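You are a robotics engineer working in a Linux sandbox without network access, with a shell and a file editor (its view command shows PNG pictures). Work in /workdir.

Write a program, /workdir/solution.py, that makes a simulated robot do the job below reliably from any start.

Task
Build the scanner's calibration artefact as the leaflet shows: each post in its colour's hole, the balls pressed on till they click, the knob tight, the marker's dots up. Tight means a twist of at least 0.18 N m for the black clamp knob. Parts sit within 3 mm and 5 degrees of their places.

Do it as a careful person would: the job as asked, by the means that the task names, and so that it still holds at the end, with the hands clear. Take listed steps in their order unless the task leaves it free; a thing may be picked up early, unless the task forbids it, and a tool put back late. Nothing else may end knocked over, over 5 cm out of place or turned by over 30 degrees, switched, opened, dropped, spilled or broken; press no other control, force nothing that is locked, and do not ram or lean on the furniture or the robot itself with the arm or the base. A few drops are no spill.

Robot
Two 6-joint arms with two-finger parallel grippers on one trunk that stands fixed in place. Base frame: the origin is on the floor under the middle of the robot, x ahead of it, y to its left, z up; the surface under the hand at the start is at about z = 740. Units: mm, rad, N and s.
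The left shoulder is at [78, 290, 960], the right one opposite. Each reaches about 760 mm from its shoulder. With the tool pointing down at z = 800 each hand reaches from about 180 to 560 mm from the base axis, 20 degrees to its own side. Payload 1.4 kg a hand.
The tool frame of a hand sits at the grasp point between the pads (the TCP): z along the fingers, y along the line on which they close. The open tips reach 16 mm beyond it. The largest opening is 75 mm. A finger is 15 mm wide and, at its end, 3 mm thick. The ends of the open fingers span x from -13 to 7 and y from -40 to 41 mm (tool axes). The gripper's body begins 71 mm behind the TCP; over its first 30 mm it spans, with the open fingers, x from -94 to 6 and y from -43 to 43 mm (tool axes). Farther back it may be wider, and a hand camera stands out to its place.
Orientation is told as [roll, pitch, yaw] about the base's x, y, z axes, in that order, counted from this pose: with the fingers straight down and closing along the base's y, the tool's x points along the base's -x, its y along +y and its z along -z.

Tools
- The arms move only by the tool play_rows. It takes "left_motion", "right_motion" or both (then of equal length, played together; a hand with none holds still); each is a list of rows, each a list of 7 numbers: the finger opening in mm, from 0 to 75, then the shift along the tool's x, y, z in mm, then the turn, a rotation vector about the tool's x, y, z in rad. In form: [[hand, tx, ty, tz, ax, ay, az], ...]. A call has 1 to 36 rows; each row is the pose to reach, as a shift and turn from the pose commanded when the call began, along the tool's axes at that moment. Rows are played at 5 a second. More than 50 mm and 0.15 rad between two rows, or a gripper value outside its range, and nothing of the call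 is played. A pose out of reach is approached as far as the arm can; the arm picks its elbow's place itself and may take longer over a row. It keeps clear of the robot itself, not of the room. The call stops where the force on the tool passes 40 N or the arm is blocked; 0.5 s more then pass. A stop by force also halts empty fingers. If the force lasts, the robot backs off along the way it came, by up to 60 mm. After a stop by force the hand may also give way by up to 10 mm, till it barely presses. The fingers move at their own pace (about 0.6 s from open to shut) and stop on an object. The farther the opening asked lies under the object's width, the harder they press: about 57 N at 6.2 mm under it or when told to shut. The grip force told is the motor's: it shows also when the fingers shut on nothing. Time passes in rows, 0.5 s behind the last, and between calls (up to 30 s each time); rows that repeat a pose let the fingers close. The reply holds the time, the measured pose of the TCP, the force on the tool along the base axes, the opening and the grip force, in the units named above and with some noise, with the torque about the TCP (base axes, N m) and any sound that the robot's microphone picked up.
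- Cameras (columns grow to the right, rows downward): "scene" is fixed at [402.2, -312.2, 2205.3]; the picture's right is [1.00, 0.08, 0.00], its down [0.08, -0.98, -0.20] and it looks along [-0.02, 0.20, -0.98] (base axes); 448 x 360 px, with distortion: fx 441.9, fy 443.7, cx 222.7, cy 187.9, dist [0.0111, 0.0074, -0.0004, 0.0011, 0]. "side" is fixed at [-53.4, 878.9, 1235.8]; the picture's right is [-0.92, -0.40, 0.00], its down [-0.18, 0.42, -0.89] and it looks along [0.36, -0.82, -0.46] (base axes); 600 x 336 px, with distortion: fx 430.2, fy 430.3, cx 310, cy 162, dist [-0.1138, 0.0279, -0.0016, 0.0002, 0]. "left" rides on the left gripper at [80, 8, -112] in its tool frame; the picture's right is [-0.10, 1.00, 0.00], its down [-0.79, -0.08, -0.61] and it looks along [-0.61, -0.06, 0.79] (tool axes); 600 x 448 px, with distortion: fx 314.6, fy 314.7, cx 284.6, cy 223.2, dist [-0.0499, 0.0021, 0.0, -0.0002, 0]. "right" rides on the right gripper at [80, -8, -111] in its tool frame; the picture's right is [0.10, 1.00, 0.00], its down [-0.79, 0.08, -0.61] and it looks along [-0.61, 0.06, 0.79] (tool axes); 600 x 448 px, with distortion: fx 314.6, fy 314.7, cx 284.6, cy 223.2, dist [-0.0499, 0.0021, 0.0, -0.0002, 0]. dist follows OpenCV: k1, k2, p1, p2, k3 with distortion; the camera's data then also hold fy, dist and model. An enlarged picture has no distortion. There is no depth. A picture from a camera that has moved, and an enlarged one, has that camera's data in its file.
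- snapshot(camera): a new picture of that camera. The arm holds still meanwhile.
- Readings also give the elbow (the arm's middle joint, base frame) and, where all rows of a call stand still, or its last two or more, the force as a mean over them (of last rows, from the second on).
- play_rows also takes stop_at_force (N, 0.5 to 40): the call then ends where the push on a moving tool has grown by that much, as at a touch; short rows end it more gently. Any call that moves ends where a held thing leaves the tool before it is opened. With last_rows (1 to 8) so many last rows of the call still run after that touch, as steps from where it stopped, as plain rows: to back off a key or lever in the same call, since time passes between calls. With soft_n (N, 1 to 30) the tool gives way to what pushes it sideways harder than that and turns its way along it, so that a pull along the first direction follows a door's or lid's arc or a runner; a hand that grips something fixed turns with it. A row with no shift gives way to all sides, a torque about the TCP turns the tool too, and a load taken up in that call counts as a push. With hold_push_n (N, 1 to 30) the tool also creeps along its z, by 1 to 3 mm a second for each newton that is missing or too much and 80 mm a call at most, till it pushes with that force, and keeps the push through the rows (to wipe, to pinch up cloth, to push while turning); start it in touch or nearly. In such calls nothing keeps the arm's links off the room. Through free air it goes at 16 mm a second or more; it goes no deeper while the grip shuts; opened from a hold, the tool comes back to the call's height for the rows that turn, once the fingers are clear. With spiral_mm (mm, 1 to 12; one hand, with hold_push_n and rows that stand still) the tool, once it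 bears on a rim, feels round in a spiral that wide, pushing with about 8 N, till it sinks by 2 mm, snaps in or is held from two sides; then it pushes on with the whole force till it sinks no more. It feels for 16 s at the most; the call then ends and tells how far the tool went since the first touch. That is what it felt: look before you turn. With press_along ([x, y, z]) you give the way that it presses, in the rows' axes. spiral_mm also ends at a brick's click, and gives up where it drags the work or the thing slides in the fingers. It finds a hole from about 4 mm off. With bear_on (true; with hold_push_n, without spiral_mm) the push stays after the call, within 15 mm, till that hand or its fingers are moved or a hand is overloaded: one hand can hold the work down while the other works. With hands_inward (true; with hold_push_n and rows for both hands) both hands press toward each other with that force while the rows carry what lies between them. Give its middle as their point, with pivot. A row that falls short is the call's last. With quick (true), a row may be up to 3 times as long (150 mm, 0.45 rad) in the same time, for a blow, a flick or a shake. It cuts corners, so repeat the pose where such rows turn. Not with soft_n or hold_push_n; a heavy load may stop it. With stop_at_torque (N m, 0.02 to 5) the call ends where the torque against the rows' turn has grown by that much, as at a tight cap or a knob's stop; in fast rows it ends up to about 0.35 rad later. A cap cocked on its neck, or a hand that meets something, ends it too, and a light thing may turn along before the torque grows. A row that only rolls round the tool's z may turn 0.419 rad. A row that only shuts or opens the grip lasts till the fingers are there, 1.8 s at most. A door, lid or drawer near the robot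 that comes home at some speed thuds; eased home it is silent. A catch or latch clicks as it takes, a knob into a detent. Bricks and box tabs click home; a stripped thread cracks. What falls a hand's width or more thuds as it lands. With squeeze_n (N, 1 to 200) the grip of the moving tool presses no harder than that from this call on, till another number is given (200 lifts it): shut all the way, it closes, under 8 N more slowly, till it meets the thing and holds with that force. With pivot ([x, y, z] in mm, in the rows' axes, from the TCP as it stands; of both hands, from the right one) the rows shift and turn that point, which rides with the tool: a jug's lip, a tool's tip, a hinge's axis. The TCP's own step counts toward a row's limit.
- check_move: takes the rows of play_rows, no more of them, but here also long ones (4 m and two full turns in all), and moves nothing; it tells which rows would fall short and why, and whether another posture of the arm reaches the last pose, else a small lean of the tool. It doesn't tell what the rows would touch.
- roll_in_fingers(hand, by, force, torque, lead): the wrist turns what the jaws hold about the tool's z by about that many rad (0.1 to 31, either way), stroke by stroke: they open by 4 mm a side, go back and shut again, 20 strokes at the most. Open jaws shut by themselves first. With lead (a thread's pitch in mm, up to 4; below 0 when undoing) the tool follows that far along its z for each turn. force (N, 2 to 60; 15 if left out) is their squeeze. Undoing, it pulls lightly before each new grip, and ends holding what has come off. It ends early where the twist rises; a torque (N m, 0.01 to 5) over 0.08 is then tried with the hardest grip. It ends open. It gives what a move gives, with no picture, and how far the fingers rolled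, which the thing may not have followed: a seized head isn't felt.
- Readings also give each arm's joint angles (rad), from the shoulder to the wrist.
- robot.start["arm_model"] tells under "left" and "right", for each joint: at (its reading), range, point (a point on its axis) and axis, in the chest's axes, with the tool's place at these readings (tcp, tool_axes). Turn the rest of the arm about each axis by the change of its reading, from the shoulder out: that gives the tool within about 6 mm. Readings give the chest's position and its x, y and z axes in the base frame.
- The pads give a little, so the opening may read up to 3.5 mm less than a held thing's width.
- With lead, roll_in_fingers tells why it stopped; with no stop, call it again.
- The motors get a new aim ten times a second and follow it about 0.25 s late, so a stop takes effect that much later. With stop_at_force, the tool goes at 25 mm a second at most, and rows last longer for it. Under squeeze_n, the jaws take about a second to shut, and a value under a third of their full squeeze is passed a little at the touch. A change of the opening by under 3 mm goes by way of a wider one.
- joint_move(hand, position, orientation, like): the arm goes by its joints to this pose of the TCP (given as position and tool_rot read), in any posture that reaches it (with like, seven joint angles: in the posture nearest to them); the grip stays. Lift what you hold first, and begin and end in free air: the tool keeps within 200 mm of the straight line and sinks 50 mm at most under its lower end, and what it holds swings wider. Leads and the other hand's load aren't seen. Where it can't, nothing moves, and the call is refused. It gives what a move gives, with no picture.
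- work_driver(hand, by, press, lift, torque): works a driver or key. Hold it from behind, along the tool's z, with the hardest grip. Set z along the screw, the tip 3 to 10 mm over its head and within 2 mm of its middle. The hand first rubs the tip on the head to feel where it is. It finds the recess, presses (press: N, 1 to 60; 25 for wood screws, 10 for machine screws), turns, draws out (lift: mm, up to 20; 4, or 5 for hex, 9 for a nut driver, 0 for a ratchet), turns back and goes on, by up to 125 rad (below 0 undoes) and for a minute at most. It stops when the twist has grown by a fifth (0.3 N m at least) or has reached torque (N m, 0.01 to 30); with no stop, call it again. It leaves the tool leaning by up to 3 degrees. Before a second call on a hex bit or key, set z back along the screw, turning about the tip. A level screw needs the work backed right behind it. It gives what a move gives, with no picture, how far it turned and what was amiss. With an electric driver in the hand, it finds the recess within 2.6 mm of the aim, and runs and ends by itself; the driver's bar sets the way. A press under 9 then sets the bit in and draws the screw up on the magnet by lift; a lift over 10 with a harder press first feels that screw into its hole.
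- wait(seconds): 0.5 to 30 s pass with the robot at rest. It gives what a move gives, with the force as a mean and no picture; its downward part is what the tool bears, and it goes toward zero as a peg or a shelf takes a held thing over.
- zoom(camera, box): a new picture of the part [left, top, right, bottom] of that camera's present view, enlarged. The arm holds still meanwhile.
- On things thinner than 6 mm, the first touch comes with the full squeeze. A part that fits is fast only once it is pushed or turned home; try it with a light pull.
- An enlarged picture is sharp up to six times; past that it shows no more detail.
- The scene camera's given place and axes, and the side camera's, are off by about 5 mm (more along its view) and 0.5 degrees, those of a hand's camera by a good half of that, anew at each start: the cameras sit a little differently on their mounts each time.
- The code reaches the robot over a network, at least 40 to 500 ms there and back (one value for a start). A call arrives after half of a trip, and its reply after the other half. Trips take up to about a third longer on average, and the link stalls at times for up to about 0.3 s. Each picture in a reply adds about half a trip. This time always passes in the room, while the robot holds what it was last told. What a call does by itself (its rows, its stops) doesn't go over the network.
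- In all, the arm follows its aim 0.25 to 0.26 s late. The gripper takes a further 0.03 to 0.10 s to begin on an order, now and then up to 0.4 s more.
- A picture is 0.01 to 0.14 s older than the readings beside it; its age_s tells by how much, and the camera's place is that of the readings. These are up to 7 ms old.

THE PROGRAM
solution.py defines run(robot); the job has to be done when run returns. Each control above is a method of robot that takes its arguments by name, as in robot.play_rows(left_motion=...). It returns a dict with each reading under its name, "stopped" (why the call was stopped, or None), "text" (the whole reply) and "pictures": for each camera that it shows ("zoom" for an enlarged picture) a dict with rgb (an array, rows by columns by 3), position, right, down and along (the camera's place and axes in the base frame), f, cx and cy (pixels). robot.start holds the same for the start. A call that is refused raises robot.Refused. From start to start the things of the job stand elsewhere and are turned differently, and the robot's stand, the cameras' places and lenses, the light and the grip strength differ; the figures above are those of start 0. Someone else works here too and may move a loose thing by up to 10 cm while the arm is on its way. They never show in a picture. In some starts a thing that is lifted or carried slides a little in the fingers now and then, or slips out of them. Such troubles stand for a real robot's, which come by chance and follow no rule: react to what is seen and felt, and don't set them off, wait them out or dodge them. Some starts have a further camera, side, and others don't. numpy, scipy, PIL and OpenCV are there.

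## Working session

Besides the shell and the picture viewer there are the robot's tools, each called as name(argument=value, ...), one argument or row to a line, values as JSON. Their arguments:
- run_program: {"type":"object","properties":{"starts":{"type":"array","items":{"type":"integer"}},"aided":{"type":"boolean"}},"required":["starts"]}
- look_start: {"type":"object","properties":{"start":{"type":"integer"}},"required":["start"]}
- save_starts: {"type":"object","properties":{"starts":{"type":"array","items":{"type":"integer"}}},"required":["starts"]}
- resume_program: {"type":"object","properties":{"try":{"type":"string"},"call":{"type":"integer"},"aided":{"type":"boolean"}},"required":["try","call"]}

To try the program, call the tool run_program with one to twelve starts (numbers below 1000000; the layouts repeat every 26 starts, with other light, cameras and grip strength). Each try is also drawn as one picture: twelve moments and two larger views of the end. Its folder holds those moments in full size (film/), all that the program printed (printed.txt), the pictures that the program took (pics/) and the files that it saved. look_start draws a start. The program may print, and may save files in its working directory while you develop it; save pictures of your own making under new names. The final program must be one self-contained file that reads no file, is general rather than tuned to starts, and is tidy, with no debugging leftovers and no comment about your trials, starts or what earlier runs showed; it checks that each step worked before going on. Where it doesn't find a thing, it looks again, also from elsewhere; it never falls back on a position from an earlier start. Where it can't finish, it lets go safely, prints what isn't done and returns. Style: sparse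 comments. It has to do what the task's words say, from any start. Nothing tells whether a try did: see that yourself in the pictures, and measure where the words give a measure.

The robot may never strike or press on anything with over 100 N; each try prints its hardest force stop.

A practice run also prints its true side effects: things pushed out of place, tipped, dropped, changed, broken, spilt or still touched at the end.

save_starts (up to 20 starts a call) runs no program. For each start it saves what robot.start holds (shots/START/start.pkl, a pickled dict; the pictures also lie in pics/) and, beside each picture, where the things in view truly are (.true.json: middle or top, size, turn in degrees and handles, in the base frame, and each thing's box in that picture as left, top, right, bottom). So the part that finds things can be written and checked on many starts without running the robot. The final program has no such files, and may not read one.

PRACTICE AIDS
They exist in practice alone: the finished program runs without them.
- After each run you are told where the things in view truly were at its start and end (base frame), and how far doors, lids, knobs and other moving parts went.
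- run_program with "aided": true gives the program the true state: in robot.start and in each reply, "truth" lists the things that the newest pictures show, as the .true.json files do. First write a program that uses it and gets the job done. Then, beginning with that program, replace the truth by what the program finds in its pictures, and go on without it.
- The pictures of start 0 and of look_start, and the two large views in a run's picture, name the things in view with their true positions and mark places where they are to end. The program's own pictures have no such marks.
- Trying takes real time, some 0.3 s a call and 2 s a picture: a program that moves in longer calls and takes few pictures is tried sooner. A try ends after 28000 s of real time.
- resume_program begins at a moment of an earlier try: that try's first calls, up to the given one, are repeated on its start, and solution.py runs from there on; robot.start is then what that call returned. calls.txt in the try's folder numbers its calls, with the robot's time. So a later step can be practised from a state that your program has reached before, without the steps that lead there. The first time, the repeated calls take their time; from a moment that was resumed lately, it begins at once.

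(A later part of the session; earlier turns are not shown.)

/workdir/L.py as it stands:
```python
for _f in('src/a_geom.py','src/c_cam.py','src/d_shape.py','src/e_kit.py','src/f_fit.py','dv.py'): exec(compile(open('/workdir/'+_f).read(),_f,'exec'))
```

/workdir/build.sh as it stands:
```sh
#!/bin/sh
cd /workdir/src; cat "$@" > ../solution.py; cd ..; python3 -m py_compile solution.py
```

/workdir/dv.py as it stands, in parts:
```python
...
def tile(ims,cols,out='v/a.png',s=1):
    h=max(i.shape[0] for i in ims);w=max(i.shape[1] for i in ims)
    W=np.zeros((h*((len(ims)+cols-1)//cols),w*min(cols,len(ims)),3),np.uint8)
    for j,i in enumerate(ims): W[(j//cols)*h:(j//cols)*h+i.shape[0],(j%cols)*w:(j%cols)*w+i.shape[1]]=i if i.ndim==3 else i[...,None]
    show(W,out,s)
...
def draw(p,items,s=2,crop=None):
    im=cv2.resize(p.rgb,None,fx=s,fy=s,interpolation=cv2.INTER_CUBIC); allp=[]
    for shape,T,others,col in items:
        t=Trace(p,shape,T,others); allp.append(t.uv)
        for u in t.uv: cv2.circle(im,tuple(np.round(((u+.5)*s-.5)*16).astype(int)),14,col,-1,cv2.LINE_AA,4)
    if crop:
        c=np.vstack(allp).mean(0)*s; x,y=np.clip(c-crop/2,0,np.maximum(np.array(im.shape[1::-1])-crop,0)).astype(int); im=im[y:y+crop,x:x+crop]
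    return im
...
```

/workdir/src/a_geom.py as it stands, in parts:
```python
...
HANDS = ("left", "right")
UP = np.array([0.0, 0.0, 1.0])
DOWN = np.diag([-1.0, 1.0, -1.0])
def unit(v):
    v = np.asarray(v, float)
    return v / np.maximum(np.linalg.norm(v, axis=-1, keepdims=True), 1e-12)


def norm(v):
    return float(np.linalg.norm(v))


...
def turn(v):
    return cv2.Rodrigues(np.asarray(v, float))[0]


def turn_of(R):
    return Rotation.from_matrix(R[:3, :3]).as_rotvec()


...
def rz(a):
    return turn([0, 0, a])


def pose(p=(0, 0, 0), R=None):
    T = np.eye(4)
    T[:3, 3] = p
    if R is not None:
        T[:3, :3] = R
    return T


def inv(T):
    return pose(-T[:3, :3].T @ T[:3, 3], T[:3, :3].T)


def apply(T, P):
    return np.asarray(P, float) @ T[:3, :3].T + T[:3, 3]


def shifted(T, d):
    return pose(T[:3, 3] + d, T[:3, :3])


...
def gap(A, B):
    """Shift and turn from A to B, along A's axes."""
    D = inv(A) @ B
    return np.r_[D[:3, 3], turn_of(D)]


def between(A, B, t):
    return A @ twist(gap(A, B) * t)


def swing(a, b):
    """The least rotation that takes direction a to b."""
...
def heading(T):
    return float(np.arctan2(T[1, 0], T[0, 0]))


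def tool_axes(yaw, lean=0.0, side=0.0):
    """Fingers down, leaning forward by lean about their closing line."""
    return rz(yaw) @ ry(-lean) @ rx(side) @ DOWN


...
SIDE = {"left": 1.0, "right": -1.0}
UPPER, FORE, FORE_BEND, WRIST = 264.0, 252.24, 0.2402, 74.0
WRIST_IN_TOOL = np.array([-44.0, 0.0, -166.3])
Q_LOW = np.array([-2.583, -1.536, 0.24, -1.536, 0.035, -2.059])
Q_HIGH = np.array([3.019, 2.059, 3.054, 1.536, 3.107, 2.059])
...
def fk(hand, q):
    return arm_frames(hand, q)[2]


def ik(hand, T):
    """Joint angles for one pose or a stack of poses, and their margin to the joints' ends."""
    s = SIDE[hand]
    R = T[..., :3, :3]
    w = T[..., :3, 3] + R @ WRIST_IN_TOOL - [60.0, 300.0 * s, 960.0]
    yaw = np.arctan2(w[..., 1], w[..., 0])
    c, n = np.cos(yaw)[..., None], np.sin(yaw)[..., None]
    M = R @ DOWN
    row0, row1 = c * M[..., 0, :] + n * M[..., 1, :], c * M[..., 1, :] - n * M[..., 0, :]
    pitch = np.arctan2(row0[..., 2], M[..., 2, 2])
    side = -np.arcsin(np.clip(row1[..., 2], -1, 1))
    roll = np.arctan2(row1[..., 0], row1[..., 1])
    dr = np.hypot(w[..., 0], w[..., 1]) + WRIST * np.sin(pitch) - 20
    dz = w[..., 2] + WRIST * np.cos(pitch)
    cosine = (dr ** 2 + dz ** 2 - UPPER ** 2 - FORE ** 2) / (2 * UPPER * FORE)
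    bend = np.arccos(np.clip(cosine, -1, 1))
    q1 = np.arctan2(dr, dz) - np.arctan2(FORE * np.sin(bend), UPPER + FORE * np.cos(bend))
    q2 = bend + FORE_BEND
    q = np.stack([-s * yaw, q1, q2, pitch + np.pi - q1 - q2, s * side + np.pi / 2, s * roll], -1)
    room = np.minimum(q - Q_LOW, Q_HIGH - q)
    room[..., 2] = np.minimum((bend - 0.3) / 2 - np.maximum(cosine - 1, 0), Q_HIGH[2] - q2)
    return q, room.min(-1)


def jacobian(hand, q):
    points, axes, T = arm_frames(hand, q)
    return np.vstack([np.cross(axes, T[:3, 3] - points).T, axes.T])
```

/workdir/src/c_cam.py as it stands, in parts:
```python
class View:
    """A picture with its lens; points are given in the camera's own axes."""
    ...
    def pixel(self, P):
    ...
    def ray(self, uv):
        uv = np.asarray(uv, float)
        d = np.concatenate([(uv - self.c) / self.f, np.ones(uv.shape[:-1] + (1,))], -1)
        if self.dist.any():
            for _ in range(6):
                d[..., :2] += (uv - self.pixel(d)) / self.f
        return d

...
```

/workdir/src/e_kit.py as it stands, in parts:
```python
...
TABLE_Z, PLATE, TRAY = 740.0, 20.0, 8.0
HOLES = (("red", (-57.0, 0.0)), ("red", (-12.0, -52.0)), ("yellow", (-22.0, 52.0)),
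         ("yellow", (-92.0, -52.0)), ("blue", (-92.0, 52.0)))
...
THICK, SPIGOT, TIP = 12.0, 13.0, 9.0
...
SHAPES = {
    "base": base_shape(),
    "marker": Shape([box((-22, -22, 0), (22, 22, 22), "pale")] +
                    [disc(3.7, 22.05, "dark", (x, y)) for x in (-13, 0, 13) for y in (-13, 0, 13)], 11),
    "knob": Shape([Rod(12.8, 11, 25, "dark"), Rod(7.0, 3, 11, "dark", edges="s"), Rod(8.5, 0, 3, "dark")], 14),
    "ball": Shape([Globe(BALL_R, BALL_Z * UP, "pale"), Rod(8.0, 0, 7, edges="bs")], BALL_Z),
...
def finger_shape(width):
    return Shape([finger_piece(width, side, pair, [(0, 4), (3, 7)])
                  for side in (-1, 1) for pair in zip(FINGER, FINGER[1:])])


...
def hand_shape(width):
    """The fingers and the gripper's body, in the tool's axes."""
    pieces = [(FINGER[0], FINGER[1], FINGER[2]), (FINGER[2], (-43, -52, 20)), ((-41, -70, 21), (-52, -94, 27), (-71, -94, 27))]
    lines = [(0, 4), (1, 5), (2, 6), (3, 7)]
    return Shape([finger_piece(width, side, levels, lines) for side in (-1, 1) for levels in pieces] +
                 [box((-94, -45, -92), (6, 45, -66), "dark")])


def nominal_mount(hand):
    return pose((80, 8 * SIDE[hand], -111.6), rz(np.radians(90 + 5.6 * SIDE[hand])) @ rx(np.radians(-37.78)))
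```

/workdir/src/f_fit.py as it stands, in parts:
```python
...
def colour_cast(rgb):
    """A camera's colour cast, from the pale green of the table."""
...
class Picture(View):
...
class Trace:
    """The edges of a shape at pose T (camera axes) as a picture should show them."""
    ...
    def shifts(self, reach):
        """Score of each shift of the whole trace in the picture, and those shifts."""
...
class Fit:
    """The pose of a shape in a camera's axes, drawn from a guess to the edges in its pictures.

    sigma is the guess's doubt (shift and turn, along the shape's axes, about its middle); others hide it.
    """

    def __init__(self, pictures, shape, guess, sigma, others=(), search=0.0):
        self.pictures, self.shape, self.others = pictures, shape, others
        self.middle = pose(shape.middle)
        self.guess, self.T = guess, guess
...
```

View /workdir/v/a.png

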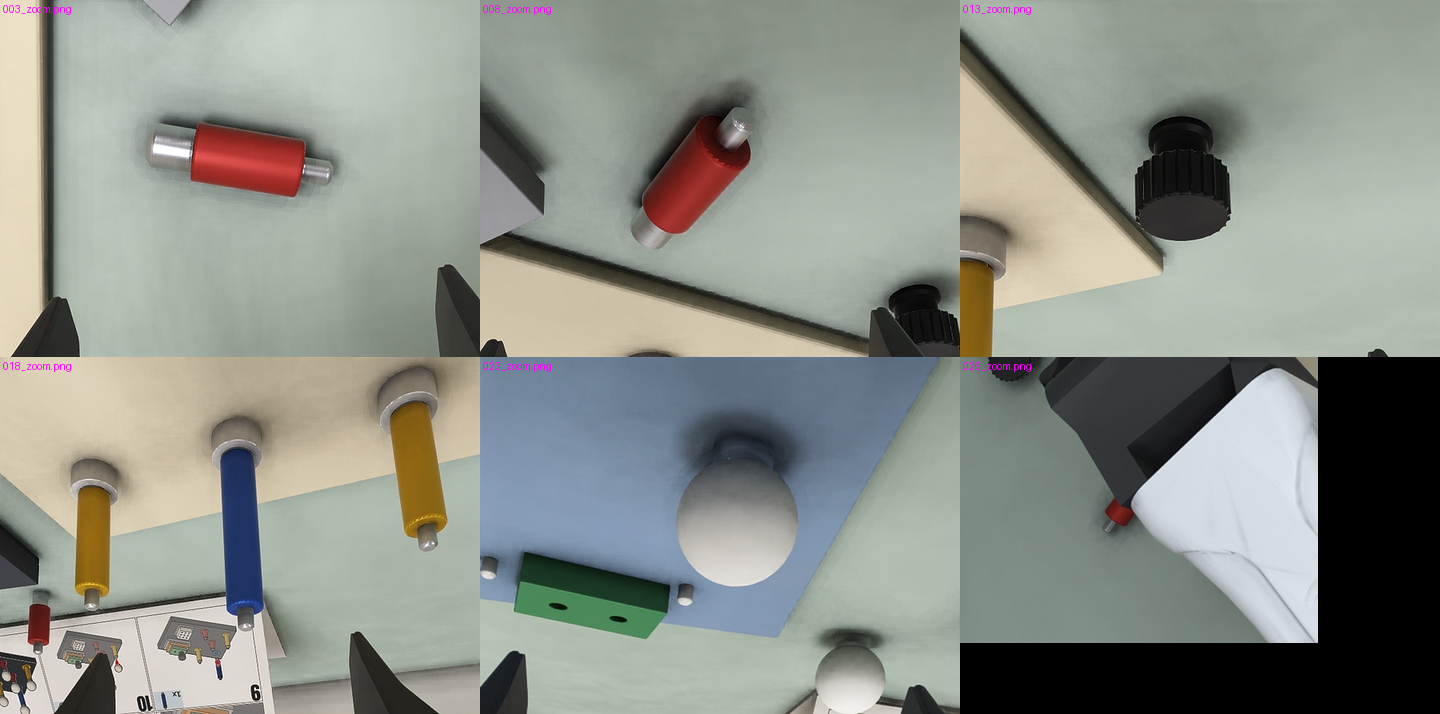

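```bash
cd /workdir && python3 - <<'E'
s=open('src/a_geom.py').read()
old=s[s.index('def ik(hand, T):'):s.index('def jacobian')]
new='''def ik(hand, T, offset=0.0):
    """Joint readings for one pose or a stack of poses, and their margin to the joints' ends."""
    s = SIDE[hand]
    R = T[..., :3, :3]
    w = T[..., :3, 3] + R @ WRIST_IN_TOOL - [60.0, 300.0 * s, 960.0]
    yaw = np.arctan2(w[..., 1], w[..., 0])
    c, n = np.cos(yaw)[..., None], np.sin(yaw)[..., None]
    M = R @ DOWN
    row0, row1 = c * M[..., 0, :] + n * M[..., 1, :], c * M[..., 1, :] - n * M[..., 0, :]
    pitch = np.arctan2(row0[..., 2], M[..., 2, 2])
    side = -np.arcsin(np.clip(row1[..., 2], -1, 1))
    roll = np.arctan2(row1[..., 0], row1[..., 1])
    dr = np.hypot(w[..., 0], w[..., 1]) + WRIST * np.sin(pitch) - 20
    dz = w[..., 2] + WRIST * np.cos(pitch)
    cosine = (dr ** 2 + dz ** 2 - UPPER ** 2 - FORE ** 2) / (2 * UPPER * FORE)
    bend = np.arccos(np.clip(cosine, -1, 1))
    q1 = np.arctan2(dr, dz) - np.arctan2(FORE * np.sin(bend), UPPER + FORE * np.cos(bend))
    q2 = bend + FORE_BEND
    q = np.stack([-s * yaw, q1, q2, pitch + np.pi - q1 - q2, s * side + np.pi / 2, s * roll], -1) - offset
    room = np.minimum(q - Q_LOW, Q_HIGH - q)
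    bend = np.minimum(bend, q[..., 2] - FORE_BEND)
    room[..., 2] = np.minimum((bend - 0.3) / 2 - np.maximum(cosine - 1, 0), room[..., 2])
    return q, room.min(-1)


'''
open('src/a_geom.py','w').write(s.replace(old,new))
E
cat > src/g_arm.py <<'E'


# Moving an arm whose joints stick, and whose readings are off by a constant angle each.

STICK = np.radians([0.5, 1.5, 1.1, 0.9, 0.75, 0.85])
DROOP = np.radians([0.0, -0.27, 0.0, 0.0, 0.0, 0.0])
PLAY = np.radians([0.2, 0.08, 0.0, 0.08, 0.1, 0.08])
SHAKE = np.array([1, 1, -1, 1, 1, 1]) * STICK


def read_pose(reply, hand):
    R = Rotation.from_euler("xyz", reply[hand + "_tool_rot"]).as_matrix() @ DOWN
    return pose(reply[hand + "_position"], R)


class Arm:
    def __init__(self, robot, hand):
        self.robot, self.hand = robot, hand
        self.offset, self.mount = np.zeros(6), nominal_mount(hand)
        self.take(robot.start)
        self.aim, self.grip = self.q.copy(), 75.0

    def take(self, reply):
        self.reply = reply
        self.q = ik(self.hand, read_pose(reply, self.hand))[0]
        self.width = reply[self.hand + "_grip_width"]
        self.force = np.array(reply.get(self.hand + "_mean force", reply[self.hand + "_force"]))

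    @property
    def joints(self):
        """The readings, with the slack of the gears taken up."""
        return self.q + PLAY * np.clip((self.q - self.aim) / (0.6 * STICK), -1, 1)

    @property
    def T(self):
        return fk(self.hand, self.joints + self.offset)

    def solve(self, T):
        return ik(self.hand, T, self.offset)[0]

    def margin(self, T):
        return ik(self.hand, T, self.offset)[1]

    def rows(self, path):
        start = fk(self.hand, self.aim)
        return [[float(self.grip), *map(float, gap(start, fk(self.hand, q)))] for q in path]

    def pace(self, path, step=47.0, spin=0.14):
        """The path with rows put in wherever it would go too fast."""
        paced, last = [], self.aim
        for q in path:
            for n in range(1, 200):
                part = np.linspace(last, q, n + 1)
                poses = [fk(self.hand, p) for p in part]
                d = np.array([gap(a, b) for a, b in zip(poses, poses[1:])])
                if np.linalg.norm(d[:, :3], axis=1).max() < step and np.linalg.norm(d[:, 3:], axis=1).max() < spin:
                    break
            paced += list(part[1:])
            last = q
        return paced

    def play(self, path, grip=None, **options):
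        self.grip = self.grip if grip is None else grip
        path = self.pace(path)
        for i in range(0, len(path), 36):
            part = path[i:i + 36]
            self.take(self.robot.play_rows(**{self.hand + "_motion": self.rows(part)}, **options))
            self.aim = np.array(part[-1])
            if self.reply["stopped"]:
                self.aim = self.q.copy()
                break
        return self.reply

    def sync(self, q=None):
        """Go by the joints, which makes the commanded pose known again."""
        q = self.q if q is None else q
        T = fk(self.hand, q)
        rot = Rotation.from_matrix(T[:3, :3] @ DOWN).as_euler("xyz")
        self.take(self.robot.joint_move(hand=self.hand, position=T[:3, 3].tolist(), orientation=rot.tolist(),
                                        like=np.insert(q, 2, 0.0).tolist()))
        self.aim = np.array(q)

    def line(self, A, B, step):
        d = gap(A, B)
        n = max(1, int(np.ceil(max(norm(d[:3]), 300 * norm(d[3:])) / step)))
        return [self.solve(between(A, B, (i + 1) / n)) for i in range(n)]

    def lead(self, path):
        """Commands that make the sticking joints follow a path from where they are."""
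        commands, at, lag = [], self.q.copy(), self.aim - self.q
        for q in path:
            moves = np.abs(q - at) > 0.15 * STICK
            lag = np.where(moves, DROOP + np.sign(q - at) * STICK, lag)
            at = np.where(moves, q, at)
            commands.append(at + lag)
        return commands

    def glide(self, T, step=8.0, **options):
        path = self.lead(self.line(self.T, T, step))
        first = self.q + path[0] - self.line(self.T, T, step)[0]
        return self.play([first] + path + path[-1:], **options)

    def shake(self, q, sizes=(1.7, -1.5, 1.35, -1.2, 1.05, -0.9, 0.7)):
        return [q + DROOP + k * SHAKE for k in sizes for _ in range(2)] + [q + DROOP]

    def squeeze(self, grip, **options):
        return self.play([self.aim], grip, **options)
E
cat > src/h_world.py <<'E'


class Thing:
    def __init__(self, kind, T):
        self.kind, self.shape, self.T = kind, SHAPES[kind], T

    @property
    def middle(self):
        return apply(self.T, self.shape.middle)


class Eyes:
    """The hands' cameras, and the calibration of the arms from their sightings of the base."""

    def __init__(self, robot, arms):
        self.robot, self.arms, self.sightings = robot, arms, []
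        self.lens, self.cast = {}, {}
        for hand, arm in arms.items():
            data = robot.start["pictures"][hand]
            self.lens[hand], self.cast[hand] = View(data), colour_cast(data["rgb"])
            fit = Fit([Picture(data, self.cast[hand])], finger_shape(arm.width), inv(arm.mount),
                      [2.0] * 3 + [0.004] * 3, search=5)
            arm.mount = inv(fit.T)

    def picture(self, arm, at=None, span=None):
        """A picture from the hand; with at and span (mm), an enlarged one of that spot."""
        lens = self.lens[arm.hand]
        if at is None:
            data = self.robot.snapshot(camera=arm.hand)["pictures"][arm.hand]
        else:
            P = apply(inv(arm.T @ arm.mount), at)
            half = lens.size / 2 * np.clip(span * lens.f[0] / P[2] / lens.size[1], 0.2, 1.0)
            middle = np.clip(lens.pixel(P), half, lens.size - half)
            box_ = [int(v) for v in (*(middle - half), *(middle + half))]
            data = self.robot.zoom(camera=arm.hand, box=box_)["pictures"]["zoom"]
        picture = Picture(data, self.cast[arm.hand])
        picture.T = arm.T @ arm.mount
        return picture

    def calibrate(self, base):
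        x = np.r_[self.arms["left"].offset, self.arms["right"].offset, base.T[:2, 3], heading(base.T)]
        prior = np.r_[np.full(12, 0.05), 1e3, 1e3, 10.0] ** -2
        noise = np.array([0.7] * 3 + [0.003] * 3)
        for _ in range(4):
            A, b = np.diag(prior), -prior * np.r_[x[:12], 0, 0, 0]
            B = pose([*x[12:14], TABLE_Z + PLATE], rz(x[14]))
            for hand, q, X in self.sightings:
                k = 6 * HANDS.index(hand)
                T, S = fk(hand, q + x[k:k + 6]), B @ inv(X)
                J = np.zeros((6, 15))
                J[:, k:k + 6] = jacobian(hand, q + x[k:k + 6])
                J[:2, 12:14] = -np.eye(2)
                J[:, 14] = -np.r_[np.cross(UP, S[:3, 3] - B[:3, 3]), UP]
                e = np.r_[S[:3, 3] - T[:3, 3], turn_of(S @ inv(T))] / noise
                J /= noise[:, None]
                w = 1 / (1 + (e @ e / 60 if _ > 1 else 0))
                A, b = A + w * J.T @ J, b + w * J.T @ e
            x += np.linalg.solve(A, b)
        self.arms["left"].offset, self.arms["right"].offset = x[:6], x[6:12]
        base.T = pose([*x[12:14], TABLE_Z + PLATE], rz(x[14]))


def wide_fit(picture, shape, guess, others, search, rolls, sizes):
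    """The best of several fits, started turned about the line of sight and nearer or farther."""
    middle, starts = apply(guess, shape.middle), []
    for roll, size in itertools.product(rolls, sizes):
        T = shifted(pose(R=turn(roll * unit(middle))) @ guess, (size - 1) * middle)
        trace = Trace(picture, shape, T, others)
        if len(trace.P) > 8:
            score, grid = trace.shifts(search * trace.scale)
            mid = trace.uv.mean(0)
            starts.append((score.max(), pose(R=swing(picture.ray(mid), picture.ray(mid + grid[score.argmax()]))) @ T))
    return [T for _, T in sorted(starts, key=lambda s: -s[0])[:3]]
E
cat > src/x_dev.py <<'E'

import pickle, time, sys
np.set_printoptions(precision=2, suppress=True, linewidth=200)
LOG = []
def keep(tag, **k):
    LOG.append(dict(tag=tag, **k))
def dump():
    pickle.dump(LOG, open('log.pkl', 'wb'))
def extra(r):
    return ' | '.join(l for l in r['text'].split('\n') if not l.startswith(('left_', 'right_', 'chest', 'time_s', 'left joints', 'right joints')))
def say(tag, a, ref=None):
    r = a.reply; h = a.hand; p = a.T[:3, 3] - (0 if ref is None else ref[:3, 3])
    print(f"{tag} t={r['time_s']} p={p.round(1)} F={a.force.round(0)} M={r[h+'_torque']} w={a.width} g={r[h+'_grasp_force']} {extra(r)}")
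class Counted:
    def __init__(self, robot): self._r = robot; self.n = 0; self.start = robot.start; self.Refused = robot.Refused
    def __getattr__(self, k):
        f = getattr(self._r, k)
        def g(**kw):
            self.n += 1
            return f(**kw)
        return g
NAMES = {'artefact base': 'base', 'long post': 'blue post', 'medium post': 'yellow post', 'short post': 'red post', 'large step block': 'grey block',
         'medium step block': 'orange block', 'small step block': 'green block', 'dot marker block': 'marker', 'reference ball': 'ball', 'black clamp knob': 'knob'}
def true_things(truth):
    out = []
    for t in truth:
        if t['name'] in NAMES:
            k = NAMES[t['name']]; z = 760 if k == 'base' else t['foot_top_z'][0]
            out.append(Thing(k, pose([*t['centre'][:2], z], rz(np.radians(t['yaw'])))))
    return out
def raw(p):
    return dict(rgb=p.rgb, f=p.f[0], fy=p.f[1], cx=p.c[0], cy=p.c[1], dist=p.dist, position=p.T[:3, 3], right=p.T[:3, 0], down=p.T[:3, 1], along=p.T[:3, 2], cast=p.cast)
E
cat > src/e6.py <<'E'

PARK = np.array([-1.2, -0.25, 2.0, np.pi - 1.75, np.pi / 2, 0])
class Lab:
    def __init__(self, robot):
        self.robot = robot
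        self.arms = {h: Arm(robot, h) for h in HANDS}
        self.eyes = Eyes(robot, self.arms)
        self.things = true_things(robot.start['truth'])
        self.base = self.get('base')
    def get(self, kind, near=(300, 0, 750)):
        return min((t for t in self.things if t.kind == kind), key=lambda t: norm(t.T[:3, 3] - near))
    def go(self, a, T, still=3):
        assert a.margin(T) > 0, (T, a.margin(T))
        q = a.solve(T); return a.play([q] * (1 + still))
    def hide(self, a, held=None):
        o = [(hand_shape(round(a.width)), inv(a.mount))]
        return o + ([] if held is None else [(held[0], inv(a.mount) @ held[1])])
    def see_base(self, a, wide=False, held=None, p=None):
        p = p or self.eyes.picture(a); guess = inv(p.T) @ self.base.T; o = self.hide(a, held)
        if wide:
            fits = [Fit([p], self.base.shape, T, [15] * 3 + [0.08] * 3, o) for T in wide_fit(p, self.base.shape, guess, o, 45, np.radians([-8, -4, 0, 4, 8]), (0.94, 1, 1.06))]
            fits = [Fit([p], self.base.shape, f.T, [15] * 3 + [0.08] * 3, o) for f in fits]
            f = max(fits, key=lambda f: f.support)
        else:
            f = Fit([p], self.base.shape, guess, [3] * 3 + [0.015] * 3, o, search=6)
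        keep('base', pic=raw(p), X=f.T, support=f.support, hand=a.hand, mount=a.mount, width=a.width)
        if f.support > 0.5:
            self.eyes.sightings.append((a.hand, a.joints, a.mount @ f.T)); self.eyes.calibrate(self.base)
        else: print('weak base', f.support)
        return a.mount @ f.T
    def calibrate(self):
        c = self.base.T[:3, 3].copy()
        self.arms['left'].play([PARK])
        for h in ('right', 'left'):
            a = self.arms[h]; d = c[:2] - [60, 300 * SIDE[h]]; yaw = np.arctan2(d[1], d[0])
            for k, (dy, lean, side) in enumerate(((0, 0.1, 0), (1.0, 0.35, 0), (-1.0, 0.35, 0))):
                T = pose(c, tool_axes(yaw + dy, lean, side)) @ pose([45, 0, -150])
                self.go(a, T); self.see_base(a, wide=k < 2)
            print(h, np.degrees(a.offset), self.base.T[:3, 3], [round(l['support'], 2) for l in LOG[-3:]])
            a.play([PARK])
    def see(self, a, t, sigma, search=8, tag='part'):
        p = self.eyes.picture(a, t.middle, 2 * t.shape.reach + 4 * search + 10)
        f = Fit([p], t.shape, inv(p.T) @ t.T, sigma, self.hide(a), search=search)
        keep(tag, pic=raw(p), X=f.T, kind=t.kind, support=f.support, guess=inv(p.T) @ t.T, hand=a.hand, mount=a.mount, width=a.width)
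        d = gap(t.T, p.T @ f.T); t.T = p.T @ f.T
        print(' see', tag, t.kind, round(f.support, 2), d[:3], np.degrees(d[3:]))
        return f
    def pick(self, a, t, G, opening):
        T = t.T @ G
        self.go(a, shifted(T, [0, 0, 150]), 0); a.grip = 75.0
        self.go(a, shifted(T, [0, 0, 70]) @ pose([10, 0, 0]))
        self.see(a, t, [5, 5, 2, .02, .02, .05])
        T = t.T @ G; a.grip = opening
        a.play(a.shake(a.solve(shifted(T, [0, 0, 30])))); say('shaken', a, shifted(T, [0, 0, 30]))
        a.glide(T); say('at grasp', a, T)
        self.see(a, t, [2, 2, 2, .01, .01, .02], 3)
        a.squeeze(0.0); say('shut', a, t.T @ G)
        H = inv(a.T) @ t.T
        a.glide(shifted(a.T, [0, 0, 30])); self.go(a, shifted(T, [0, 0, 130])); say('lifted', a)
        t.T = a.T @ H
        self.see(a, t, [2, 2, 2, .05, .05, .05], 4, 'held')
        return inv(a.T) @ t.T
    def hover(self, a, t, H, goal, up):
        self.go(a, shifted(goal @ inv(H), [0, 0, 130]), 0)
        a.play([a.solve(shifted(goal @ inv(H), [0, 0, up + 8]))] + a.shake(a.solve(shifted(goal @ inv(H), [0, 0, up]))))
        t.T = a.T @ H
        self.see(a, t, [1, 1, 1, .02, .02, .02], 2, 'held'); H = inv(a.T) @ t.T
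        B = a.T @ inv(a.T) @ a.T; X = self.see_base(a, held=(t.shape, H))
        return H, a.T @ X
    def save(self, name, **more):
        pickle.dump(dict(arms={h: {k: v for k, v in a.__dict__.items() if k != 'robot'} for h, a in self.arms.items()}, things=[(t.kind, t.T) for t in self.things],
                         eyes=dict(sightings=self.eyes.sightings, cast=self.eyes.cast, lens={h: v.__dict__ for h, v in self.eyes.lens.items()}), more=more), open(name + '.pkl', 'wb'))
        print('saved', name, 'call', self.robot.n)
    @classmethod
    def load(cls, robot, f):
        d = pickle.load(open(f, 'rb')); s = cls.__new__(cls); s.robot = robot; s.arms = {}
        for h, v in d['arms'].items():
            a = s.arms[h] = Arm.__new__(Arm); a.__dict__.update(v); a.robot = robot
        e = s.eyes = Eyes.__new__(Eyes); e.robot, e.arms, e.sightings, e.cast, e.lens = robot, s.arms, d['eyes']['sightings'], d['eyes']['cast'], {}
        for h, v in d['eyes']['lens'].items():
            e.lens[h] = View.__new__(View); e.lens[h].__dict__.update(v)
        s.things = [Thing(k, T) for k, T in d['things']]; s.base = s.get('base'); s.more = d['more']
        return s
def radial(a, p):
    return np.arctan2(p[1] - 300 * SIDE[a.hand], p[0] - 60)
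E
cat > src/e7.py <<'E'

def run(robot):
    robot = Counted(robot)
    try:
        lab = Lab(robot); lab.calibrate(); lab.save('cal')
        a = lab.arms['left']; t = lab.get('yellow post', (450, 200, 750))
        t.T = pose(t.T[:3, 3], rz(radial(a, t.T[:3, 3])))
        G = pose([0, 0, 45], tool_axes(0, 0.3)) @ pose([3, 0, -3])
        H = lab.pick(a, t, G, 45.0)
        p = apply(lab.base.T, [*HOLES[2][1], -SPIGOT]); goal = pose(p, rz(radial(a, p)))
        H, B = lab.hover(a, t, H, goal, SPIGOT + 12)
        p = apply(B, [*HOLES[2][1], -SPIGOT]); goal = pose(p, rz(radial(a, p)))
        lab.save('hover', H=H, goal=goal)
        for up in (16, 10, 0, -8):
            a.glide(shifted(goal, [0, 0, up]) @ inv(H), 3.0); say(f'down {up}', a, goal @ inv(H))
        t.T = a.T @ H; lab.see(a, t, [1, 1, 1, .02, .02, .02], 2, 'held')
        a.squeeze(40.0); say('open', a, goal @ inv(H))
        a.glide(shifted(a.T, [0, 0, 60])); t.T = goal; lab.see(a, t, [1, 1, 3, .02, .02, .02], 3, 'placed')
    finally:
        dump()
E
LIB="a_geom.py c_cam.py d_shape.py e_kit.py f_fit.py g_arm.py h_world.py x_dev.py e6.py"; echo $LIB > lib.txt; ./build.sh $LIB e7.py
```

```text
(no output)
```

run_program(
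  starts=[17,2],
  aided=true,
)

```text
start 17: the program ran to its end; ended at 82 s after 37 calls; force stops 0; side effects: none; picture: runs/009_start17/film.png
truly, at the start (base frame, mm): artefact base middle [418.0, 71.0, 775.0], turned 171.0 degrees; long post middle [432.0, 305.0, 796.0], turned -90.0 degrees; medium post middle [432.0, 380.0, 785.0], turned -90.0 degrees; short post middle [565.0, 365.0, 766.0], turned -71.0 degrees; medium post middle [432.0, 230.0, 785.0], turned -90.0 degrees; short post middle [328.0, 418.0, 774.0], turned -84.0 degrees; large step block middle [224.0, 74.0, 746.0], turned 0.0 degrees; medium step block middle [278.0, 491.0, 746.0], turned -14.0 degrees; small step block middle [316.0, -207.0, 754.0], turned 162.0 degrees; dot marker block middle [437.0, -496.0, 751.0], turned -6.0 degrees; reference ball middle [285.0, -115.0, 758.0], turned 83.0 degrees; reference ball middle [191.0, -142.0, 758.0], turned -93.0 degrees; reference ball middle [374.0, -456.0, 758.0], turned -79.0 degrees; reference ball middle [288.0, -434.0, 758.0], turned -116.0 degrees; reference ball middle [526.0, -246.0, 758.0], turned 50.0 degrees; black clamp knob middle [221.0, -11.0, 752.0], turned 7.0 degrees
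truly, at the end (base frame, mm): artefact base middle [418.0, 71.0, 775.0], turned 171.0 degrees; long post middle [432.0, 305.0, 796.0], turned -90.0 degrees; medium post middle [432.0, 380.0, 785.0], turned -90.0 degrees; short post middle [565.0, 365.0, 766.0], turned -71.0 degrees; medium post middle [432.0, 16.0, 786.0], turned -111.0 degrees; short post middle [328.0, 418.0, 774.0], turned -84.0 degrees; large step block middle [224.0, 74.0, 746.0], turned 0.0 degrees; medium step block middle [278.0, 491.0, 746.0], turned -14.0 degrees; small step block middle [316.0, -207.0, 754.0], turned 162.0 degrees; dot marker block middle [437.0, -496.0, 751.0], turned -6.0 degrees; reference ball middle [285.0, -115.0, 758.0], turned 83.0 degrees; reference ball middle [191.0, -142.0, 758.0], turned -93.0 degrees; reference ball middle [374.0, -456.0, 758.0], turned -79.0 degrees; reference ball middle [288.0, -434.0, 758.0], turned -116.0 degrees; reference ball middle [526.0, -246.0, 758.0], turned 50.0 degrees; black clamp knob middle [221.0, -11.0, 752.0], turned 7.0 degrees
right [ 0.    1.55 -1.92  1.81  0.87 -2.48] [417.6   70.91 760.  ] [0.75, 0.66, 0.71]
left [ 0.35  1.12 -1.08  0.66  1.24 -0.91] [420.22  67.51 760.  ] [0.8, 0.72, 0.78]
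saved cal call 15
 see part yellow post 0.57 [ 4.6   1.8  -5.15] [0.62 0.5  0.  ]
shaken t=51.6 p=[-3.4  0.4  0.2] F=[-0. -0. -0.] M=[0.02, 0.01, -0.02] w=45.1 g=0.1 
at grasp t=53.6 p=[-4.5 -0.1 -2.3] F=[ 0. -0.  4.] M=[0.01, 0.09, -0.03] w=45.1 g=0.1 
 see part yellow post 0.6 [-1.14 -1.97  0.53] [-0.08  0.28  0.  ]
shut t=55.9 p=[-3.1  1.6 -3.1] F=[-1.  0.  4.] M=[0.03, 0.05, -0.01] w=14.7 g=54.7 
lifted t=59.7 p=[435.4 231.4 913.6] F=[-0.  0. -2.] M=[0.01, -0.07, -0.04] w=14.7 g=55.4 
 see held yellow post 0.66 [1.34 0.78 0.16] [ 0.02 -1.07 -0.  ]
 see held yellow post 0.51 [-0.28  0.04  0.14] [ 0.    0.03 -0.  ]
saved hover call 29
down 16 t=69.4 p=[-1.9  2.5 14.8] F=[ 2. -1.  2.] M=[0.1, 0.07, -0.02] w=14.7 g=54.7 
down 10 t=71.0 p=[ 0.2  0.5 12.4] F=[-9.  5.  2.] M=[0.07, 0.05, 0.0] w=14.7 g=55.1 
down 0 t=73.4 p=[ 0.2  0.6 11.6] F=[ 2. -1. 10.] M=[0.18, 0.12, -0.01] w=14.7 g=55.3 
down -8 t=76.2 p=[ 0.3  0.2 11.3] F=[ 2. -2. 13.] M=[0.14, 0.13, 0.07] w=14.7 g=55.1 
 see held yellow post 0.43 [-0.17  0.07  0.13] [ 0.07 -0.01 -0.  ]
open t=78.6 p=[ 0.1 -0.7 13.2] F=[-1.  0.  0.] M=[0.03, 0.03, 0.0] w=39.7 g=0.0 
 see placed yellow post 0.47 [ 0.52 -0.26  1.59] [ 0.06  0.17 -0.  ]

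start 2: the program ran to its end; ended at 71 s after 37 calls; force stops 0; side effects: none; picture: runs/009_start2/film.png
truly, at the start (base frame, mm): artefact base middle [464.0, 17.0, 775.0], turned -1.0 degrees; long post middle [482.0, 305.0, 796.0], turned -90.0 degrees; medium post middle [482.0, 380.0, 785.0], turned -90.0 degrees; short post middle [588.0, 198.0, 766.0], turned 112.0 degrees; medium post middle [482.0, 230.0, 785.0], turned -90.0 degrees; short post middle [453.0, 242.0, 774.0], turned 92.0 degrees; large step block middle [314.0, 250.0, 754.0], turned -164.0 degrees; medium step block middle [237.0, 377.0, 750.0], turned -84.0 degrees; small step block middle [287.0, -109.0, 746.0], turned -140.0 degrees; dot marker block middle [295.0, -374.0, 759.0], turned -100.0 degrees; reference ball middle [597.0, -202.0, 758.0], turned 138.0 degrees; reference ball middle [573.0, -134.0, 758.0], turned -105.0 degrees; reference ball middle [576.0, -275.0, 758.0], turned -6.0 degrees; reference ball middle [463.0, -99.0, 754.0], turned -26.0 degrees; reference ball middle [402.0, -332.0, 766.0], turned -38.0 degrees; black clamp knob middle [569.0, 305.0, 752.0], turned -32.0 degrees
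truly, at the end (base frame, mm): artefact base middle [464.0, 17.0, 775.0], turned -1.0 degrees; long post middle [482.0, 305.0, 796.0], turned -90.0 degrees; medium post middle [482.0, 380.0, 785.0], turned -90.0 degrees; short post middle [588.0, 198.0, 766.0], turned 112.0 degrees; medium post middle [482.0, 230.0, 785.0], turned -90.0 degrees; short post middle [359.0, 115.0, 748.0], turned 55.0 degrees; large step block middle [314.0, 250.0, 754.0], turned -164.0 degrees; medium step block middle [237.0, 377.0, 750.0], turned -84.0 degrees; small step block middle [287.0, -109.0, 746.0], turned -140.0 degrees; dot marker block middle [295.0, -374.0, 759.0], turned -100.0 degrees; reference ball middle [597.0, -202.0, 758.0], turned 138.0 degrees; reference ball middle [573.0, -134.0, 758.0], turned -105.0 degrees; reference ball middle [576.0, -275.0, 758.0], turned -6.0 degrees; reference ball middle [463.0, -99.0, 754.0], turned -26.0 degrees; reference ball middle [402.0, -332.0, 766.0], turned -38.0 degrees; black clamp knob middle [569.0, 305.0, 752.0], turned -32.0 degrees
right [ 0.    1.51 -2.14  0.21 -0.36 -0.89] [469.8   21.75 760.  ] [0.77, 0.69, 0.81]
left [ 2.26  0.93 -1.87 -7.28 -0.19  2.91] [490.9  -10.54 760.  ] [0.84, 0.83, 0.8]
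saved cal call 15
 see part yellow post 0.19 [ 0.32 -5.8   1.26] [1.02 0.09 0.  ]
shaken t=47.5 p=[-1.1  0.6 -0.4] F=[ 2.  0. -1.] M=[-0.04, 0.02, -0.02] w=45.0 g=0.0 
at grasp t=49.3 p=[-3.1  1.8 -1.8] F=[1. 0. 3.] M=[0.03, 0.09, 0.06] w=45.0 g=0.0 
 see part yellow post 0.19 [-1.04 -2.71 -0.18] [-0.16  0.01 -0.  ]
shut t=50.6 p=[-1.9  3.8 -3.3] F=[ 1. -0.  3.] M=[-0.01, 0.09, 0.09] w=0.0 g=42.0 
lifted t=54.2 p=[479.1 224.5 920.4] F=[ 0.  0. -2.] M=[0.0, -0.08, 0.01] w=0.0 g=42.5 
 see held yellow post 0.15 [-0.06 -1.49  0.21] [-1.01  0.08 -0.  ]
 see held yellow post 0.05 [-0.04 -0.21  0.03] [-0.13  0.03 -0.  ]
saved hover call 29
down 16 t=62.1 p=[-0.2 -0.  18.9] F=[1. 0. 3.] M=[-0.04, 0.08, -0.01] w=0.0 g=42.6 
down 10 t=63.7 p=[-1.7  0.3 10.9] F=[ 1. -0.  3.] M=[0.02, 0.07, 0.03] w=0.0 g=42.4 
down 0 t=65.4 p=[ 1.2 -1.   3.2] F=[-1.  1.  3.] M=[-0.06, 0.11, 0.05] w=0.0 g=42.4 
down -8 t=67.2 p=[-1.9  0.4 -7.3] F=[1. 0. 3.] M=[0.08, 0.04, -0.06] w=0.0 g=42.3 
 see held yellow post 0.07 [0.11 0.11 0.06] [ 0.33 -0.1   0.  ]
open t=68.6 p=[-2.5 -0.4 -7.8] F=[-0.  0.  3.] M=[0.11, 0.05, -0.06] w=39.9 g=0.0 
 see placed yellow post 0.07 [-1.19 -0.73 -4.62] [-0.16  0.44 -0.  ]
```

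```bash
cd /workdir && cat >> dv.py <<'E'
def lp(l):
    return Picture(l['pic'],l['pic']['cast'])
def logs(run,*tags): return [l for l in pickle.load(open(f'runs/{run}/log.pkl','rb')) if not tags or l['tag'] in tags]
def hid(l): return [(hand_shape(round(l['width'])),inv(l['mount']))]
E
cat > t4.py <<'E'
exec(open('L.py').read())
ims=[]
for l in logs('009_start17')[6:]:
    p=lp(l); sh=SHAPES[l.get('kind','base')]
    ims.append(draw(p,[(sh,l['X'],hid(l),(255,0,255))]+([(hid(l)[0][0],hid(l)[0][1],(),(0,255,255))] if l['tag']=='base' else []),s=1))
tile(ims,3)
E
python3 t4.py
```

```text
(no output)
```

View /workdir/v/a.png

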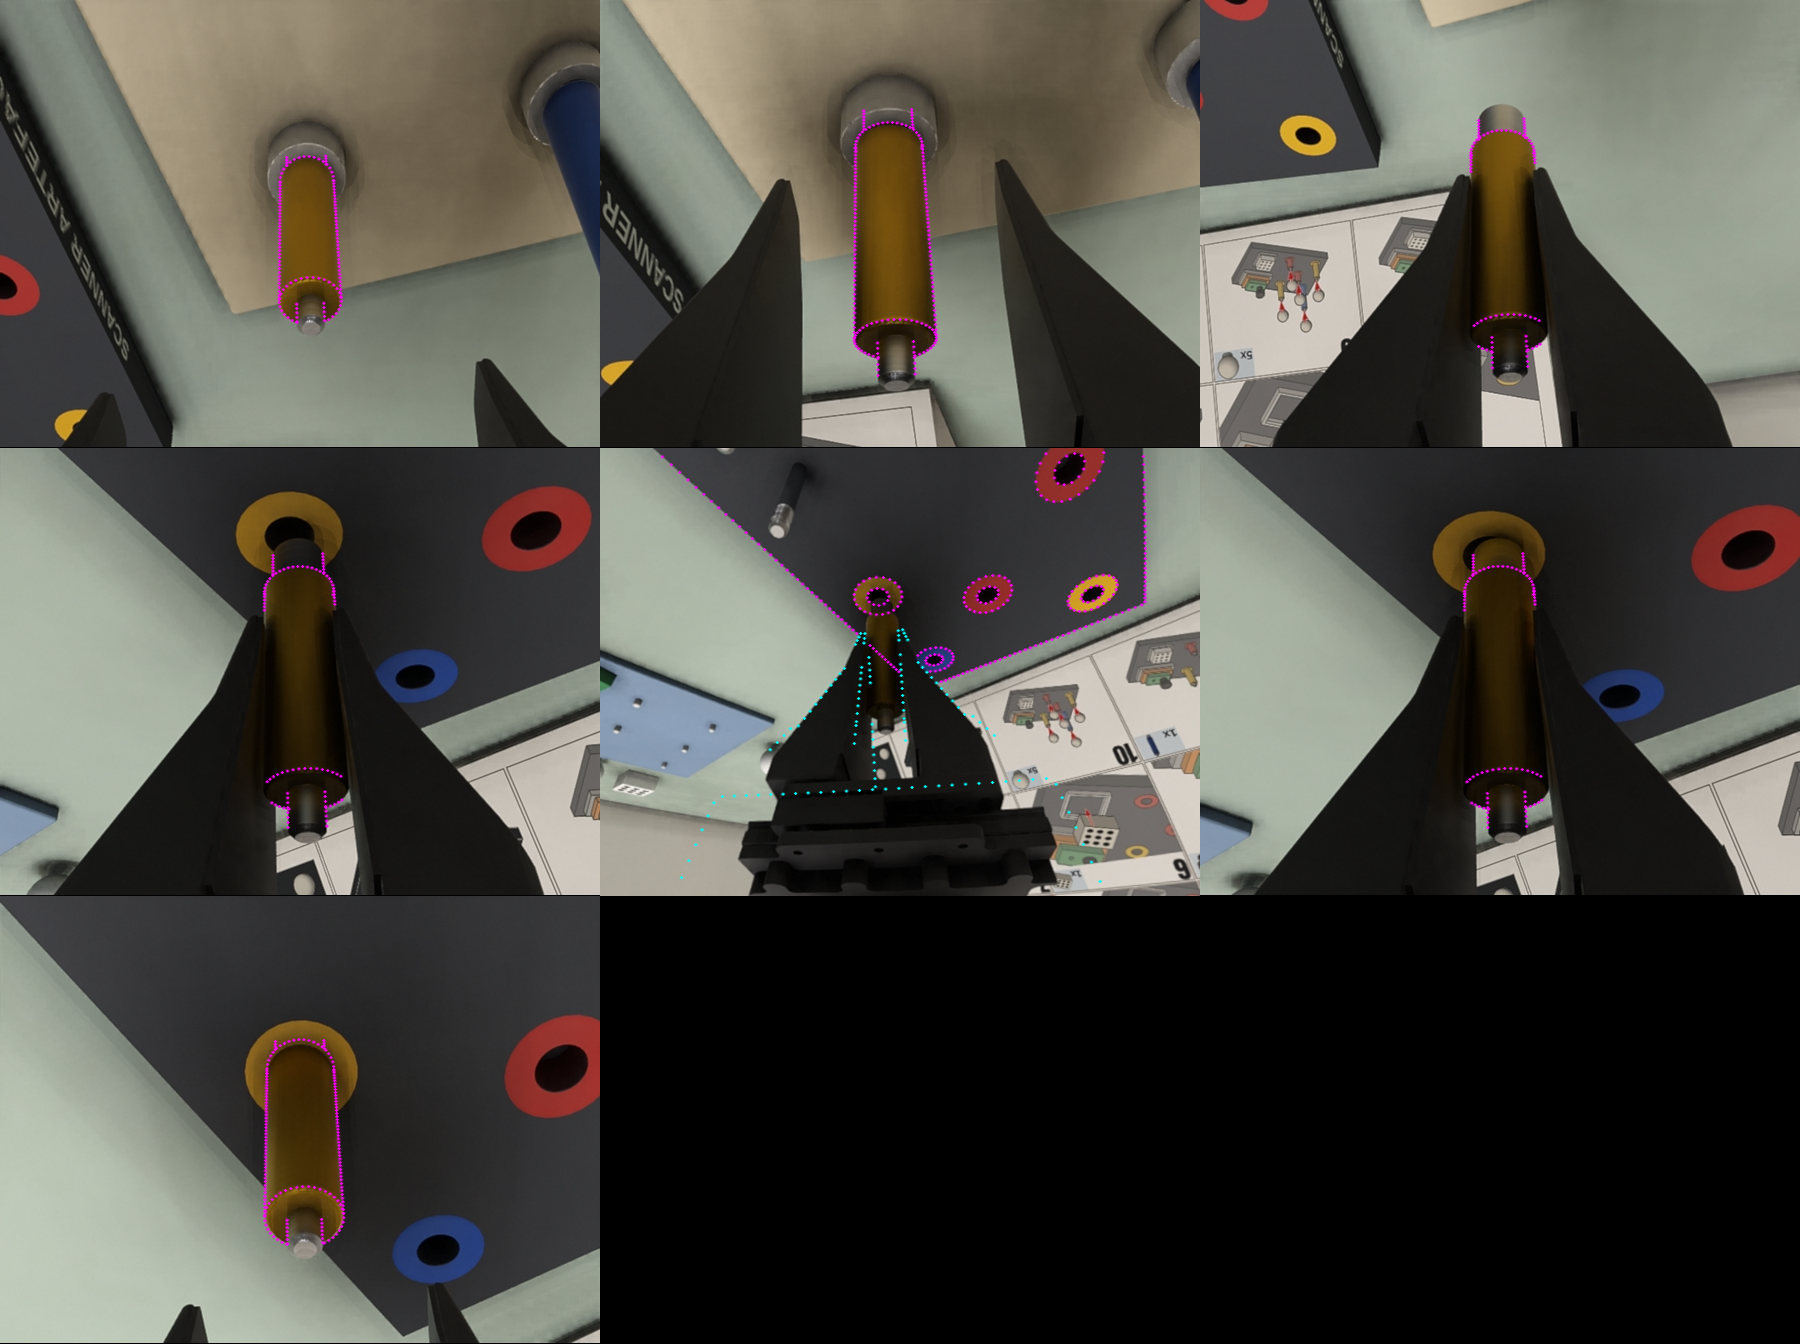

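```bash
cd /workdir && cat > src/e8.py <<'E'

def run(robot):
    robot = Counted(robot)
    try:
        lab = Lab.load(robot, '/workdir/runs/009_start17/hover.pkl'); H, goal = lab.more['H'], lab.more['goal']
        a = lab.arms['left']; t = lab.get('yellow post', (450, 200, 750))
        def where(tag):
            X = lab.see_base(a, held=(t.shape, H)); P = inv(X) @ H
            print('  ', tag, 'vision', P[:3, 3] - [*HOLES[2][1], -SPIGOT], 'tilt', np.degrees(P[:2, 2]), 'model', (inv(lab.base.T) @ a.T @ H)[:3, 3] - [*HOLES[2][1], -SPIGOT])
            return P
        for off in ((0, 0), (3, 0), (0, -4), (-3, 3)):
            T = shifted(goal, [*off, 22]) @ inv(H)
            a.play(a.shake(a.solve(T))); where('start')
            down = a.T[:3, :3].T @ -UP; aim = a.aim.copy()
            a.take(robot.play_rows(left_motion=[[0, 0, 0, 0, 0, 0, 0]] * 4, hold_push_n=15, spiral_mm=5, press_along=down.tolist())); say('spiral', a, goal @ inv(H))
            where('after')
            a.take(robot.play_rows(left_motion=[[0, 0, 0, 0, 0, 0, 0]] * 3)); say('still', a, goal @ inv(H))
            a.take(robot.play_rows(left_motion=[[0, *(-down * k), 0, 0, 0] for k in (10, 20, 30, 40, 50, 50)])); say('up 50', a, goal @ inv(H))
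            a.sync(a.solve(shifted(goal, [0, 0, 45]) @ inv(H))); say('sync', a, shifted(goal, [0, 0, 45]) @ inv(H))
    finally:
        dump()
E
./build.sh $(cat lib.txt) e8.py
```

```text
(no output)
```

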